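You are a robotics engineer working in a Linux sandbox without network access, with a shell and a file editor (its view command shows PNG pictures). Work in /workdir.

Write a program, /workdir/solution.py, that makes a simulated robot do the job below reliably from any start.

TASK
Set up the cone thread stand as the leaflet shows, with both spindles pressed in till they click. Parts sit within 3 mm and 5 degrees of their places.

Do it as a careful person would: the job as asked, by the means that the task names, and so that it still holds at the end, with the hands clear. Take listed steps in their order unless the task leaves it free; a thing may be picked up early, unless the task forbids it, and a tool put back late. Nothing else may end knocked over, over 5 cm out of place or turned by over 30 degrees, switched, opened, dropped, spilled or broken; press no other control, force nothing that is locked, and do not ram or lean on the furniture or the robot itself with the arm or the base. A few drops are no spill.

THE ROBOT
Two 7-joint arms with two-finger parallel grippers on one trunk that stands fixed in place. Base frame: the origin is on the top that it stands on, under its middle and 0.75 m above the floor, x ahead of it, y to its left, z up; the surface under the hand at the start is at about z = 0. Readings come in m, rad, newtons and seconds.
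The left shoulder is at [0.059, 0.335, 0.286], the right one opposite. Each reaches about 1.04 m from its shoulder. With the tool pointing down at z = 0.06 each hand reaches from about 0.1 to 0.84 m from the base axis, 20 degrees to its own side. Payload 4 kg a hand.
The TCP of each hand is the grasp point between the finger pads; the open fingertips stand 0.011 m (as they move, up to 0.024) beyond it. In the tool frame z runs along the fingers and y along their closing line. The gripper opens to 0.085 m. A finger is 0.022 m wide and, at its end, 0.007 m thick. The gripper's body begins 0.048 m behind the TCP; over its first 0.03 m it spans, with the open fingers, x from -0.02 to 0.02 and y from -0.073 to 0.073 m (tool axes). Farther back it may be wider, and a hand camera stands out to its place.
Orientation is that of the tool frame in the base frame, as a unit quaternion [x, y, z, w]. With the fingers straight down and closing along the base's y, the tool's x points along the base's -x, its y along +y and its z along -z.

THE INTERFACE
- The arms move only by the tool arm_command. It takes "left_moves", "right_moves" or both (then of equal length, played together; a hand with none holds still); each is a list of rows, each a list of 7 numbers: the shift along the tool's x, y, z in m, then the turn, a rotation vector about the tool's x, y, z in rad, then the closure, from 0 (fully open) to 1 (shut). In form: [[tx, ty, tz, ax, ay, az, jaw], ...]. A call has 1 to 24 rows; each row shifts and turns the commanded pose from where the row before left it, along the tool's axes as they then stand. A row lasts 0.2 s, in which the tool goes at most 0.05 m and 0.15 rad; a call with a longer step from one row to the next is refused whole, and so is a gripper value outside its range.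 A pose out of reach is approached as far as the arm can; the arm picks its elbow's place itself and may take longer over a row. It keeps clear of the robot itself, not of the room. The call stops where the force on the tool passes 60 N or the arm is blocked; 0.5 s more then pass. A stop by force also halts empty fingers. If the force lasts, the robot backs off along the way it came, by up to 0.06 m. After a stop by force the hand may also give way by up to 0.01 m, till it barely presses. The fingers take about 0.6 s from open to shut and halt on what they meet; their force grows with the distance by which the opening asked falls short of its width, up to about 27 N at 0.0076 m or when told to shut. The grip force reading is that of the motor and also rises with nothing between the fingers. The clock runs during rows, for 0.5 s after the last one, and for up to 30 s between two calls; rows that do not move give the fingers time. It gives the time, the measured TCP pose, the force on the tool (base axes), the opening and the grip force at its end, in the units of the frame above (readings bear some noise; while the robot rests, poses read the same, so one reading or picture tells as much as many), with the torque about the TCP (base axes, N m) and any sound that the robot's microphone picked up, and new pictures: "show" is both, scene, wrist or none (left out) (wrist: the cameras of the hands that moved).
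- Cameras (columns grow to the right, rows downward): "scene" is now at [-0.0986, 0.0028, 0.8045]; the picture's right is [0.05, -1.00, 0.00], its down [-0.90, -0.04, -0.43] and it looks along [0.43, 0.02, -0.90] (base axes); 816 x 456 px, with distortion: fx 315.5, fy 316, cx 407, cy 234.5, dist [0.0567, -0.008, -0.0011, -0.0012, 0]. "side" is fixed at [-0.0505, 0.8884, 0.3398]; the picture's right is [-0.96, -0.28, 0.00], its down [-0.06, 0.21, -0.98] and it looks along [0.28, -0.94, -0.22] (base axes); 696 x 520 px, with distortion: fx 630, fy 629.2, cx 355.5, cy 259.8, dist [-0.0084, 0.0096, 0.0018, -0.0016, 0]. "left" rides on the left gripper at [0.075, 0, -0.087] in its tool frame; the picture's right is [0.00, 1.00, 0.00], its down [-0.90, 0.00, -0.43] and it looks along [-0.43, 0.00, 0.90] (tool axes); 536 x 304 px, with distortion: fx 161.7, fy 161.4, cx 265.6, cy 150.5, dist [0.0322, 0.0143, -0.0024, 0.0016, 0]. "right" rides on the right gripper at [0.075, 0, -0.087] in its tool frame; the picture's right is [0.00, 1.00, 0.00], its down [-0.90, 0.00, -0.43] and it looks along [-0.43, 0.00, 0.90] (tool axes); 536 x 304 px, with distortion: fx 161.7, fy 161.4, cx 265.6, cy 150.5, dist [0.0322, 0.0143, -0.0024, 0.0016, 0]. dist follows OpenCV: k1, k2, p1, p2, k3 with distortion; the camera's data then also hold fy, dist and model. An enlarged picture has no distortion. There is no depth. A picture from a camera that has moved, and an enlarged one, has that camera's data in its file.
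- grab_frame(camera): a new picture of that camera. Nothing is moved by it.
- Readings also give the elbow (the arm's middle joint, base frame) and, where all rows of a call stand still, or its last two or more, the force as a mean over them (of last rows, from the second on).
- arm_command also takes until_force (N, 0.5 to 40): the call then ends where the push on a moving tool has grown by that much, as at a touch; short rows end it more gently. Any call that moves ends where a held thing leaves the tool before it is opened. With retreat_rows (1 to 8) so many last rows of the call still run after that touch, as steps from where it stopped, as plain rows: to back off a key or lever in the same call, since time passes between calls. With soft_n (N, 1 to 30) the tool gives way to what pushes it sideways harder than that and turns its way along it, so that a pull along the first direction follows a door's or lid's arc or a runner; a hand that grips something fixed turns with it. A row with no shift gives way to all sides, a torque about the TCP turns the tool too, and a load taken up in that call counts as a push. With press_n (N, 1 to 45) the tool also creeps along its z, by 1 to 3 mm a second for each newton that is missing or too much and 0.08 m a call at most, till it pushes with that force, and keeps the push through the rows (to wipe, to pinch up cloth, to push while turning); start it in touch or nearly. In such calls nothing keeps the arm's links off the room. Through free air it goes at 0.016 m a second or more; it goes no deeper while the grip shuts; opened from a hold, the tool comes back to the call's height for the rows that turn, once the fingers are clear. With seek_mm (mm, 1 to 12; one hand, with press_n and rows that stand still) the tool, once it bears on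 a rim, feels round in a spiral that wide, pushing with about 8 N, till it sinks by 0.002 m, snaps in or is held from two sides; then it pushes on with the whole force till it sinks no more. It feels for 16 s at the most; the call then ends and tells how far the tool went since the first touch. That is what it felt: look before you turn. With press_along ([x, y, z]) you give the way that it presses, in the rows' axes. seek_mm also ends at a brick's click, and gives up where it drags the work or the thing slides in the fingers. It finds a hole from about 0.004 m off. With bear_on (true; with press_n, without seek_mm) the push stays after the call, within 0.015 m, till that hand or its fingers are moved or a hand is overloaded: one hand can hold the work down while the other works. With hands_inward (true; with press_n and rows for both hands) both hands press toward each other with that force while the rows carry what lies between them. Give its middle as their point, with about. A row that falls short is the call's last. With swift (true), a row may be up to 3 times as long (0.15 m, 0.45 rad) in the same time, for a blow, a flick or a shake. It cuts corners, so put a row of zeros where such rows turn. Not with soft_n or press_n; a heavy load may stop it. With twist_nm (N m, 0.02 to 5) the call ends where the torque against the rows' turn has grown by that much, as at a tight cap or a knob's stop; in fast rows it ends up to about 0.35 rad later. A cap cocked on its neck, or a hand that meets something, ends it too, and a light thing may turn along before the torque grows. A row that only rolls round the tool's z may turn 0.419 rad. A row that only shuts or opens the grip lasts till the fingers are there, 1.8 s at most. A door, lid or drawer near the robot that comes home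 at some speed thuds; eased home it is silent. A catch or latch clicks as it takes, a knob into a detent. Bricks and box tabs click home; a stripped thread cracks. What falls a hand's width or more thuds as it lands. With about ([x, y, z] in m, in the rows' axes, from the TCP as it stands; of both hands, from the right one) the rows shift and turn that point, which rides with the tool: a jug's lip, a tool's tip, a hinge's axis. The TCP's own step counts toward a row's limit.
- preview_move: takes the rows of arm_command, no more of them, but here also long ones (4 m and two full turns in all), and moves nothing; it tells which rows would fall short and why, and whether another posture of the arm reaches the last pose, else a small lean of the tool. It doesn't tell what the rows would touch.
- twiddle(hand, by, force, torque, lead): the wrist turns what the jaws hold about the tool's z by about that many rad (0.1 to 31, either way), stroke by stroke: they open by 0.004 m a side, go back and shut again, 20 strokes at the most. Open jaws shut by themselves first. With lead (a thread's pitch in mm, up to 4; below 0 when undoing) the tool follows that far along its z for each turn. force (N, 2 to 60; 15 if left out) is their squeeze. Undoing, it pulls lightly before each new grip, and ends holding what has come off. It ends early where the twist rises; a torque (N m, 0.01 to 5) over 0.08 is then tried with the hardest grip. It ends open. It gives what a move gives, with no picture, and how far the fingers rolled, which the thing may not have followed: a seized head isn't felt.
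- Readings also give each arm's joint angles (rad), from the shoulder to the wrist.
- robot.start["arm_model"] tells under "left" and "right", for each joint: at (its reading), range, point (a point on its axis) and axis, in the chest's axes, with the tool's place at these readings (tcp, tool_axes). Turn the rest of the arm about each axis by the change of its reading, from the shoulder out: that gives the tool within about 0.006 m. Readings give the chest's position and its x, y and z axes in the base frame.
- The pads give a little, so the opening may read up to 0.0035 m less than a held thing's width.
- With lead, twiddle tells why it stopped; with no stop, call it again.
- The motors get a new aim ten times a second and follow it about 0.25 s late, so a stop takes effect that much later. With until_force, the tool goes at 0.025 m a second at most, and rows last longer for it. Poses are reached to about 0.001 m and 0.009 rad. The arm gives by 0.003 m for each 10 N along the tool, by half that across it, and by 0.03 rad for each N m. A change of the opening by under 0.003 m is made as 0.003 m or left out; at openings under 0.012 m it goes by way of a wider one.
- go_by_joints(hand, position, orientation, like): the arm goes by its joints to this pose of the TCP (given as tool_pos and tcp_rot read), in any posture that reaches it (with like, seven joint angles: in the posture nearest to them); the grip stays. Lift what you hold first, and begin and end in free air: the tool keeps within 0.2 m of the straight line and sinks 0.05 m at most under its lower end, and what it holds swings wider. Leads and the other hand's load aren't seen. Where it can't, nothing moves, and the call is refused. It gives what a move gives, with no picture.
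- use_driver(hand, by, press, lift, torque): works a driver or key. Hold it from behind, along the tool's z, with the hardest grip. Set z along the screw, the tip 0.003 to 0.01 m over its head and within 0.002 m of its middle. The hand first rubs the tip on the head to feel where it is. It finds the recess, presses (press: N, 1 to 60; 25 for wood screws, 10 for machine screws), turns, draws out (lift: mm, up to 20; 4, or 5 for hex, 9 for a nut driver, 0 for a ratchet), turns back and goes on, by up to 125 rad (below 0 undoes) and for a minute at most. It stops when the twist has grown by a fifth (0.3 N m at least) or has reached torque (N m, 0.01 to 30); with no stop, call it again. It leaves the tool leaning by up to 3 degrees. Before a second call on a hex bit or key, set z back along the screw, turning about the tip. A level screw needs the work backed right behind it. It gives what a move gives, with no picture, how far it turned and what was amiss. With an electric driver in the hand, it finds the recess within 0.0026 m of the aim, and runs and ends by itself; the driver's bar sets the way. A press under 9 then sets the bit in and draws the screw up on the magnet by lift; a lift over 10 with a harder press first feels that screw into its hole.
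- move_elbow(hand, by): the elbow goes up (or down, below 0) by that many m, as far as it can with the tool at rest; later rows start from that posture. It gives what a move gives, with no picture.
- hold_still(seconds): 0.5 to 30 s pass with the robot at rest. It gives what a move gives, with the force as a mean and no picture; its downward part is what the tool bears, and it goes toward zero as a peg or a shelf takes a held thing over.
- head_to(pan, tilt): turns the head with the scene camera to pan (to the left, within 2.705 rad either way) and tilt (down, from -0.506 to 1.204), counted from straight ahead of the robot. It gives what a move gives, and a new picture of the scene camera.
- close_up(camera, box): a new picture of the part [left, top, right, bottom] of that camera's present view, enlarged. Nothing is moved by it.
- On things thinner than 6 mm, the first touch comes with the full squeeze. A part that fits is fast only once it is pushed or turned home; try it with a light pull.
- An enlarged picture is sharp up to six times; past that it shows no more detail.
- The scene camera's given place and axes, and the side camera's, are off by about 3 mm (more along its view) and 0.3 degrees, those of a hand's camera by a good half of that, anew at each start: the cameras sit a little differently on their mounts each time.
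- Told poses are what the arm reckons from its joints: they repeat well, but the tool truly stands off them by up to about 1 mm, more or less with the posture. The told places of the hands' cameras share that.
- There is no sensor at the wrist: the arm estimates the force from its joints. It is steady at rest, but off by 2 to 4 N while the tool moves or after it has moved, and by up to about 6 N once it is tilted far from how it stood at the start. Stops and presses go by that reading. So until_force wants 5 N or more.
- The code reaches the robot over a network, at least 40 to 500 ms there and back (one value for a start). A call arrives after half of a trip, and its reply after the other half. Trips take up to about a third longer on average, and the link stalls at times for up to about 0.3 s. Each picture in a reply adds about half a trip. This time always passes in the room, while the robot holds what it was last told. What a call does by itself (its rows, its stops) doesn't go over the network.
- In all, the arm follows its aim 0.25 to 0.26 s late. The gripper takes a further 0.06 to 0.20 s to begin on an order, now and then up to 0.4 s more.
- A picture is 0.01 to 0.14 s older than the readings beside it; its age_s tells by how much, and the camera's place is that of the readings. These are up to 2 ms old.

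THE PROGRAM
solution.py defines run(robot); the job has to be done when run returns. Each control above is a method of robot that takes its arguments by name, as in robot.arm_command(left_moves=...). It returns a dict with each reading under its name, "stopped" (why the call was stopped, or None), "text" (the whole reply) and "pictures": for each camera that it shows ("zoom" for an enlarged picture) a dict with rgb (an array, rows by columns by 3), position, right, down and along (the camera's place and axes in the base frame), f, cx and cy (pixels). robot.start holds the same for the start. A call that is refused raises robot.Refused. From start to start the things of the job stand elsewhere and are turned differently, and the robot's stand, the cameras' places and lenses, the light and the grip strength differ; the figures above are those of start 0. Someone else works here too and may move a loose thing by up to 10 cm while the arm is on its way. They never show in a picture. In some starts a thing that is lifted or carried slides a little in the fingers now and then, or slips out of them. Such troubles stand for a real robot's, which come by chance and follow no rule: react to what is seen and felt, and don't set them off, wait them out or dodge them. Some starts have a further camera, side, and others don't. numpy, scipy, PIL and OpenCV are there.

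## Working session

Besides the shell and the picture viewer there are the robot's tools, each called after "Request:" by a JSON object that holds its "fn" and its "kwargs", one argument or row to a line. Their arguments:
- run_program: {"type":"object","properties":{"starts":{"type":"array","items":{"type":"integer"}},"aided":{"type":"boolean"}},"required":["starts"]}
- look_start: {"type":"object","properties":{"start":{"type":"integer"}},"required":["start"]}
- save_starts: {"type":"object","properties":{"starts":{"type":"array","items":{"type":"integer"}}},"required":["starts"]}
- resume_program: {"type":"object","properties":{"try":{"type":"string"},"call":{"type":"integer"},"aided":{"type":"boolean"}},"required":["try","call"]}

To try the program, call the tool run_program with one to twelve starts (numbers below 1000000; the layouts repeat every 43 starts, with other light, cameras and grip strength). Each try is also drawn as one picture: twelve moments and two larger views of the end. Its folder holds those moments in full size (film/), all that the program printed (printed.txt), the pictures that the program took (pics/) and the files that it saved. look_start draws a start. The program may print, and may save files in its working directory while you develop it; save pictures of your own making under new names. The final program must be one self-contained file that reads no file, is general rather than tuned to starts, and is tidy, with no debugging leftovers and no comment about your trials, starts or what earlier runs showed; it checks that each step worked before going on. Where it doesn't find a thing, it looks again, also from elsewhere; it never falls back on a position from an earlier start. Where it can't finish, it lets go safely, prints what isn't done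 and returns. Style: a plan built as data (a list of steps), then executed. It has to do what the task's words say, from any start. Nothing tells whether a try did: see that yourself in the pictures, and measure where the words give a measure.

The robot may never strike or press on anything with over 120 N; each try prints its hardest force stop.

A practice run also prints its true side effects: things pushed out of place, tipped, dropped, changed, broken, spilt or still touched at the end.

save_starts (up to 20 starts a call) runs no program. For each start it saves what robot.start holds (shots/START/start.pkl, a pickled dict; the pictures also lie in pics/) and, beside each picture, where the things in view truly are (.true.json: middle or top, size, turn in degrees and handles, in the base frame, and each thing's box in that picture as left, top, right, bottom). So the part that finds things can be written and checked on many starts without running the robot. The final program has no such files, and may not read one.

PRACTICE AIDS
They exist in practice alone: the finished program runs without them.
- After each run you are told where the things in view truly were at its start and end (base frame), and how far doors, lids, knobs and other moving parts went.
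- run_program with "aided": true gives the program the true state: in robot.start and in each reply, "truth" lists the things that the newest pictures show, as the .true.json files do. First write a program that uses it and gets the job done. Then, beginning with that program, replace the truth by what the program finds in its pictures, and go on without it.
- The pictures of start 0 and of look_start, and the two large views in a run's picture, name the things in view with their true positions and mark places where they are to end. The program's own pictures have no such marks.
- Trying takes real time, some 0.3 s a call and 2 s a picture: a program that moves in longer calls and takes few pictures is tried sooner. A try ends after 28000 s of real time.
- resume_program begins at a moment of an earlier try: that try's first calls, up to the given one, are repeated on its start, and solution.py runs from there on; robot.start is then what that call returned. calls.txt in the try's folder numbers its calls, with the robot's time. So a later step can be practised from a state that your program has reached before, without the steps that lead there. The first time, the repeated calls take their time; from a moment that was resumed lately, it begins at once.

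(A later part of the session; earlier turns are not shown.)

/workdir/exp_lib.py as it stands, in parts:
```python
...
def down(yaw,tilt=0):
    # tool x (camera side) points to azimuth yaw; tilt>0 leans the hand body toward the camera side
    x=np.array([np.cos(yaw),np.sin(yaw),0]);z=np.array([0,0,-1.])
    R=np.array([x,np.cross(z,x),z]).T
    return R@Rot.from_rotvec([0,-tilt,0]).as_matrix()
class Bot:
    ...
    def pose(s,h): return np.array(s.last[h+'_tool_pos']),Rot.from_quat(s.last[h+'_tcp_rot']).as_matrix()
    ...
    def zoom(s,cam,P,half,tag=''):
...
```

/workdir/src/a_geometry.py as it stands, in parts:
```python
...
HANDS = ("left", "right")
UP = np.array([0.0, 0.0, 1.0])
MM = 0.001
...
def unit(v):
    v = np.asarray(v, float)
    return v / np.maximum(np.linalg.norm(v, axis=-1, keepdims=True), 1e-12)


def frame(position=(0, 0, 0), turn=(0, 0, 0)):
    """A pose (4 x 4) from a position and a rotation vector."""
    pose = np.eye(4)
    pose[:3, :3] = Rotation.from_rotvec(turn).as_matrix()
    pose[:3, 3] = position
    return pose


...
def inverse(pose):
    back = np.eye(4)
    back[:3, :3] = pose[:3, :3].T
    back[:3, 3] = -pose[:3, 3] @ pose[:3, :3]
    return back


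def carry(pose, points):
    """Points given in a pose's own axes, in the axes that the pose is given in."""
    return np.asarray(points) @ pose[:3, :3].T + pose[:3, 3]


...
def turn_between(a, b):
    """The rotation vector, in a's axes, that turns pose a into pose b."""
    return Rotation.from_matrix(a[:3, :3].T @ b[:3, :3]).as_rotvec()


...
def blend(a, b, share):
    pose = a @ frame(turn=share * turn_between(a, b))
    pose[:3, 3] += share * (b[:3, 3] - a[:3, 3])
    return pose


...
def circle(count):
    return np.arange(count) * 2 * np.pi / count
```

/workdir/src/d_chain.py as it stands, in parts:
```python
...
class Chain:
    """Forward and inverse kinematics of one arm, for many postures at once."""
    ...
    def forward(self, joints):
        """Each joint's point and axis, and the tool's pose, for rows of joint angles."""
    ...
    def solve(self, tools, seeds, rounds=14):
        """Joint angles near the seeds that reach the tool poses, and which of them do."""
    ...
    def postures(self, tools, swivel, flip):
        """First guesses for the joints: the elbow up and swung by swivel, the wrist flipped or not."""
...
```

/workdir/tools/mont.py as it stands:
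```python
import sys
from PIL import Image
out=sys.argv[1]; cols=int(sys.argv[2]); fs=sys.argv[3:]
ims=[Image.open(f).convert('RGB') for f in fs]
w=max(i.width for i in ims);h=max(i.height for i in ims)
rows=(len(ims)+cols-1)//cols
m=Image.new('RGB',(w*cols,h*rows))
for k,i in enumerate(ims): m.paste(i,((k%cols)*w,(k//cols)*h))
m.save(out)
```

```bash
cd /workdir
cat > src/b_shapes.py <<'E'


# ---------------------------------------------------------------- shapes of the things

class Shape:
    """A rigid thing: solids for distances and lines of sight, edge samples for its outline."""

    SPACING = 3 * MM

    def __init__(self, tone=None):
        self.tone = None if tone is None else np.array(tone, float)
        self.solids = []
        self.edges = np.zeros((0, 4, 3))
        self.sharp = np.zeros(0, bool)
        self.length = np.zeros(0)
        self.toned = np.zeros(0, bool)
        self.balls = np.zeros((0, 4))

    def body(self, profile, half=(0, 0), at=(0, 0, 0), turn=(0, 0, 0), sharp=(0, -1), toned=True):
        """Add a rectangle of these half sides, widened at each height by the profile's (radius, z); in mm."""
        profile, half, place = MM * np.array(profile, float), MM * np.array(half), frame(MM * np.array(at), turn)
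        rings = np.array([self.ring(half, radius, z, profile[:, 0].max() > 0) for radius, z in profile])
        around = np.roll(rings, -1, 1) - rings
        rise = np.diff(rings, axis=0)
        faces = unit(np.cross(around[1:] + around[:-1], rise))
        cap = np.broadcast_to(UP, faces[:1].shape)
        normals = np.concatenate([-cap, faces, cap])
        creases = {index % len(rings) for index in sharp}
        for k, ring in enumerate(rings):
            self.lines(place, ring, around[k], normals[k], normals[k + 1], k in creases, toned)
        for k, face in enumerate(faces):
            self.lines(place, rings[k], rise[k], face, np.roll(face, 1, 0), len(face) == 4, toned)
        for (r0, z0), (r1, z1) in zip(profile, profile[1:]):
            if z1 > z0:
                self.solids.append((inverse(place), half, r0, r1, z0, z1))
                self.fill(place, half, r0, r1, z0, z1)
        return self

    def block(self, x, y, z, **more):
        """Add a box from its ranges along x, y and z in mm."""
        return self.body([(0, z[0]), (0, z[1])], half=(np.ptp(x) / 2, np.ptp(y) / 2),
                         at=(np.mean(x), np.mean(y), 0), **more)

    def mark(self, at, radius=0, half=(0, 0), facing=1):
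        """Add the outline of a hole or label on a level face; in mm."""
        ring = self.ring(MM * np.array(half), MM * radius, 0, radius > 0)
        normal = np.broadcast_to(facing * UP, ring.shape)
        self.lines(frame(MM * np.array(at)), ring, np.roll(ring, -1, 0) - ring, normal, normal, True, False)
        return self

    @staticmethod
    def ring(half, radius, z, rounded):
        angles = circle(48 if rounded else 4) + (np.pi / 48 if rounded else np.pi / 4)
        outward = np.stack([np.cos(angles), np.sin(angles)], 1)
        return np.column_stack([np.sign(outward) * half + radius * outward, np.full(len(angles), z)])

    def lines(self, place, starts, spans, faces_a, faces_b, sharp, toned):
        lengths = np.linalg.norm(spans, axis=1)
        counts = np.ceil(lengths / self.SPACING).astype(int)
        line = np.repeat(np.arange(len(counts)), counts)
        share = np.concatenate([(np.arange(count) + 0.5) / count for count in counts])
        samples = np.stack([starts[line] + share[:, None] * spans[line], unit(spans[line]),
                            faces_a[line], faces_b[line]], 1) @ place[:3, :3].T
        samples[:, 0] += place[:3, 3]
        self.edges = np.concatenate([self.edges, samples])
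        self.sharp = np.append(self.sharp, np.full(len(line), sharp))
        self.toned = np.append(self.toned, np.full(len(line), toned))
        self.length = np.append(self.length, lengths[line] / counts[line])

    def fill(self, place, half, r0, r1, z0, z1):
        """Add balls (x, y, z, radius) that stand in for a solid when it moves among others."""
        sides = np.array([*(half + min(r0, r1)), (z1 - z0) / 2])
        radius = max(sides.min(), 2 * MM)
        grids = [np.linspace(radius - side, side - radius, int(np.ceil(2 * (side - radius) / max(radius, 6 * MM))) + 1)
                 if side > radius else [0.0] for side in sides]
        centres = np.array(list(itertools.product(*grids))) + (z0 + z1) / 2 * UP
        slack = np.linalg.norm(np.maximum(np.abs(centres[:, :2]) - half, 0), axis=1) - max(r0, r1)
        centres = centres[slack <= 0]
        self.balls = np.concatenate([self.balls, np.column_stack([carry(place, centres), [radius] * len(centres)])])

    def distance(self, points):
        """Signed distance of points, given in the shape's own axes."""
        nearest = np.inf
        for back, half, r0, r1, z0, z1 in self.solids:
            x, y, z = np.moveaxis(carry(back, points), -1, 0)
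            dx, dy = np.abs(x) - half[0], np.abs(y) - half[1]
            side = np.hypot(np.maximum(dx, 0), np.maximum(dy, 0)) + np.minimum(np.maximum(dx, dy), 0)
            side -= r0 + (r1 - r0) * np.clip((z - z0) / (z1 - z0), 0, 1)
            end = np.maximum(z0 - z, z - z1)
            outside = np.hypot(np.maximum(side, 0), np.maximum(end, 0))
            nearest = np.minimum(nearest, outside + np.minimum(np.maximum(side, end), 0))
        return nearest
E
cat > src/e_rig.py <<'E'
E
cat > exp4.py <<'E'
def run(robot):
    b=Bot(robot)
    try: go(b,robot)
    finally:
        pickle.dump(dict(views=b.log,state={k:v for k,v in b.last.items() if k not in('pictures','text')},start={k:v for k,v in robot.start.items() if k!='pictures'}),open('log.pkl','wb'))
def go(b,robot):
    st=robot.start
    ch={h:Chain(st['arm_model'][h],frame(st['chest position'])) for h in HANDS}
    rows={}
    for h,y in zip(HANDS,(0.33,-0.40)):
        p,R=b.pose(h);T0=np.eye(4);T0[:3,:3]=R;T0[:3,3]=p
        T1=T0.copy();T1[2,3]=0.37
        T=np.eye(4);T[:3,:3]=down(0);T[:3,3]=[0.35,y,0.37]
        q1=ch[h].solve(T1[None],[st[h+'_joint angles']])[0][0]
        q2=ch[h].solve(T[None],ch[h].postures(T[None],np.zeros(1),np.zeros(1,bool)))[0][0]
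        P=[blend(T0,T1,s) for s in np.linspace(0,1,4)]+[blend(T1,T,0)]*0
        # straight line, roll the way the joints like
        w=turn_between(T1,T)
        if (w[2]*np.sign(ch[h].forward(np.zeros(7))[1][0,6,2])>0)!=(q2[6]>q1[6]): w=w-2*np.pi*unit(w)
        for s in np.linspace(0,1,21)[1:]:
            X=T1@frame(turn=s*w);X[:3,3]=T1[:3,3]+s*(T[:3,3]-T1[:3,3]);P.append(X)
        rows[h]=[[*(inverse(a)@c)[:3,3],*turn_between(a,c),0] for a,c in zip(P,P[1:])]
    big=max(np.linalg.norm(np.array(rows[h])[:,3:6],axis=1).max() for h in HANDS)
    k=2 if big>0.149 else 1
    def split(r):
        if k==1: return [r]
        half=np.array(r[3:6])/2; return [[*(np.array(r[:3])/2),*half,0],[*(Rot.from_rotvec(-half).apply(np.array(r[:3])/2)),*half,0]]
    rows={h:[list(map(float,x)) for r in rows[h] for x in split(r)] for h in HANDS}
    for i in range(0,len(rows['left']),24):
        b.last=robot.arm_command(left_moves=rows['left'][i:i+24],right_moves=rows['right'][i:i+24])
    print([l[:200] for l in b.last['text'].split('\n') if 'reach' in l],[b.last[h+'_joint angles'] for h in HANDS])
    b.last=robot.head_to(pan=-0.15,tilt=1.12); b.pics.update(b.last['pictures'])
    b.log.append(dict(b.pics['scene'],tag='raw',cam='scene'))
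    b.zoom('scene',[0.27,-0.38,0.0],0.29,'tile');b.zoom('scene',[0.27,0.22,0.0],0.29,'tile')
    b.zoom('right',[0.28,-0.42,0.0],0.25,'tile');b.zoom('left',[0.28,0.25,0.0],0.25,'tile')
    for h in HANDS:
        p,R=b.pose(h); b.zoom(h,p+R@[0,0,0.0],0.035,'fingers')
    for t in st['truth']['things'] if isinstance(st['truth'],dict) else st['truth']:
        if t['name'] in('thread stand base','spindle board','thread cone board'):
            b.zoom('scene',np.array(t['centre'])+[0,0,0.03],0.11 if 'base' in t['name'] else 0.16,t['name'])
            if 'base' in t['name']:
                for h in HANDS: b.zoom(h,t['centre'],0.11,t['name'])
E
cat src/a_geometry.py src/d_chain.py exp_lib.py exp4.py | sed "s/^        print('zoom'.*$//" > solution.py
```

```text
(no output)
```

Request:
{"fn": "run_program", "kwargs": {
  "starts": [4,6,27],
  "aided": true
}}

```text
start 4: the program ran to its end; ended at 17 s after 14 calls; force stops 0; side effects: none; picture: runs/009_start4/film.png
truly, at the start (base frame, m): thread stand base middle [0.254, -0.026, 0.017], turned 147.0 degrees; cone holder middle [0.413, 0.2, 0.024], turned 8.0 degrees; thread cone middle [0.199, -0.273, 0.051], turned -3.0 degrees; cone holder middle [0.252, 0.136, 0.024], turned -13.0 degrees; thread cone middle [0.261, -0.165, 0.051], turned -6.0 degrees; guide mast middle [0.351, -0.241, 0.121], turned -88.0 degrees; spindle middle [0.337, 0.301, 0.051], turned -76.0 degrees; spindle middle [0.349, 0.252, 0.051], turned -76.0 degrees; thread stand leaflet middle [0.554, -0.052, 0.133], turned -89.0 degrees; thread cone board middle [0.291, -0.243, 0.017], turned -88.0 degrees; spindle board middle [0.295, 0.239, 0.012], turned -76.0 degrees; doll quilt middle [0.434, 0.464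, 0.021], its own corners [[0.407, 0.5, 0.001], [0.343, 0.368, 0.013], [0.494, 0.375, 0.001], [0.448, 0.553, 0.005]], 28% lying open
truly, at the end (base frame, m): thread stand base middle [0.254, -0.026, 0.017], turned 147.0 degrees; cone holder middle [0.413, 0.2, 0.024], turned 8.0 degrees; thread cone middle [0.199, -0.273, 0.051], turned -3.0 degrees; cone holder middle [0.252, 0.136, 0.024], turned -13.0 degrees; thread cone middle [0.261, -0.165, 0.051], turned -6.0 degrees; guide mast middle [0.351, -0.241, 0.121], turned -88.0 degrees; spindle middle [0.337, 0.301, 0.051], turned -76.0 degrees; spindle middle [0.349, 0.252, 0.051], turned -76.0 degrees; spindle board middle [0.295, 0.239, 0.012], turned -76.0 degrees; doll quilt middle [0.434, 0.464, 0.021], its own corners [[0.407, 0.5, 0.001], [0.343, 0.368, 0.013], [0.494, 0.375, 0.001], [0.448, 0.553, 0.005]], 28% lying open; thread cone board middle [0.291, -0.243, 0.017], turned -88.0 degrees
[] [[-0.274, -0.052, -0.248, 1.707, -0.014, 1.484, 0.026], [-0.784, -0.028, -0.518, 1.682, -0.012, 1.48, 0.267]]

start 6: the program ran to its end; ended at 15 s after 14 calls; force stops 0; side effects: none; picture: runs/009_start6/film.png
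truly, at the start (base frame, m): thread stand base middle [0.232, -0.134, 0.017], turned 166.0 degrees; cone holder middle [0.156, 0.034, 0.025], turned -42.0 degrees; thread cone middle [0.199, -0.568, 0.023], turned 11.0 degrees; cone holder middle [0.366, 0.046, 0.024], turned 20.0 degrees; thread cone middle [0.257, -0.365, 0.051], turned 59.0 degrees; guide mast middle [0.315, -0.395, 0.121], turned -90.0 degrees; spindle middle [0.308, 0.139, 0.051], turned -86.0 degrees; spindle middle [0.311, 0.089, 0.051], turned -86.0 degrees; thread stand leaflet middle [0.529, -0.222, 0.133], turned -86.0 degrees; thread cone board middle [0.255, -0.395, 0.017], turned -90.0 degrees; spindle board middle [0.256, 0.086, 0.012], turned -86.0 degrees
truly, at the end (base frame, m): thread stand base middle [0.232, -0.134, 0.017], turned 166.0 degrees; cone holder middle [0.156, 0.034, 0.025], turned -42.0 degrees; thread cone middle [0.199, -0.568, 0.023], turned 11.0 degrees; cone holder middle [0.366, 0.046, 0.024], turned 20.0 degrees; thread cone middle [0.257, -0.365, 0.051], turned 59.0 degrees; guide mast middle [0.315, -0.395, 0.121], turned -90.0 degrees; spindle middle [0.308, 0.139, 0.051], turned -86.0 degrees; spindle middle [0.311, 0.089, 0.051], turned -86.0 degrees; doll quilt middle [0.384, 0.314, 0.021], its own corners [[0.357, 0.35, 0.001], [0.293, 0.218, 0.013], [0.444, 0.226, 0.001], [0.398, 0.403, 0.005]], 28% lying open; thread cone board middle [0.255, -0.395, 0.017], turned -90.0 degrees; thread stand leaflet middle [0.529, -0.222, 0.133], turned -86.0 degrees; spindle board middle [0.256, 0.086, 0.012], turned -86.0 degrees
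[] [[0.311, -0.066, 0.298, 1.717, 0.016, 1.487, -0.014], [-0.023, -0.042, 0.209, 1.696, 0.007, 1.487, 0.236]]

start 27: the program ran to its end; ended at 18 s after 14 calls; force stops 0; side effects: none; picture: runs/009_start27/film.png
truly, at the start (base frame, m): thread stand base middle [0.311, -0.215, 0.017], turned -2.0 degrees; cone holder middle [0.292, 0.065, 0.027], turned 146.0 degrees; thread cone middle [0.196, -0.589, 0.023], turned -47.0 degrees; cone holder middle [0.271, -0.058, 0.024], turned -152.0 degrees; thread cone middle [0.165, -0.385, 0.023], turned 81.0 degrees; guide mast middle [0.381, -0.456, 0.121], turned -97.0 degrees; spindle middle [0.363, 0.076, 0.051], turned -93.0 degrees; spindle middle [0.36, 0.026, 0.051], turned -93.0 degrees; thread stand leaflet middle [0.578, -0.144, 0.133], turned -94.0 degrees; thread cone board middle [0.321, -0.448, 0.017], turned -97.0 degrees; spindle board middle [0.305, 0.029, 0.012], turned -93.0 degrees; doll quilt middle [0.434, 0.264, 0.021], its own corners [[0.407, 0.3, 0.001], [0.343, 0.168, 0.013], [0.494, 0.176, 0.001], [0.448, 0.353, 0.005]], 28% lying open
truly, at the end (base frame, m): thread stand base middle [0.311, -0.215, 0.017], turned -2.0 degrees; cone holder middle [0.292, 0.065, 0.027], turned 146.0 degrees; thread cone middle [0.196, -0.589, 0.023], turned -47.0 degrees; cone holder middle [0.271, -0.058, 0.024], turned -152.0 degrees; thread cone middle [0.165, -0.385, 0.023], turned 81.0 degrees; guide mast middle [0.381, -0.456, 0.121], turned -97.0 degrees; spindle middle [0.363, 0.076, 0.051], turned -93.0 degrees; spindle middle [0.36, 0.026, 0.051], turned -93.0 degrees; doll quilt middle [0.434, 0.264, 0.021], its own corners [[0.407, 0.3, 0.001], [0.343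, 0.168, 0.013], [0.494, 0.176, 0.001], [0.448, 0.353, 0.005]], 28% lying open; thread cone board middle [0.321, -0.448, 0.017], turned -97.0 degrees; thread stand leaflet middle [0.578, -0.144, 0.133], turned -94.0 degrees
[] [[0.309, -0.066, 0.29, 1.721, 0.019, 1.484, -0.021], [0.086, -0.047, 0.311, 1.702, 0.014, 1.482, 0.223]]
```

```bash
cd /workdir; ls runs; python3 tools/mont.py /tmp/m1.png 3 $(ls runs/*_start27/pics/*zoom.png | head -9)
```

```text
004_start0
005_start0
006_start0
007_start0
008_start0
009_start27
009_start4
009_start6
```

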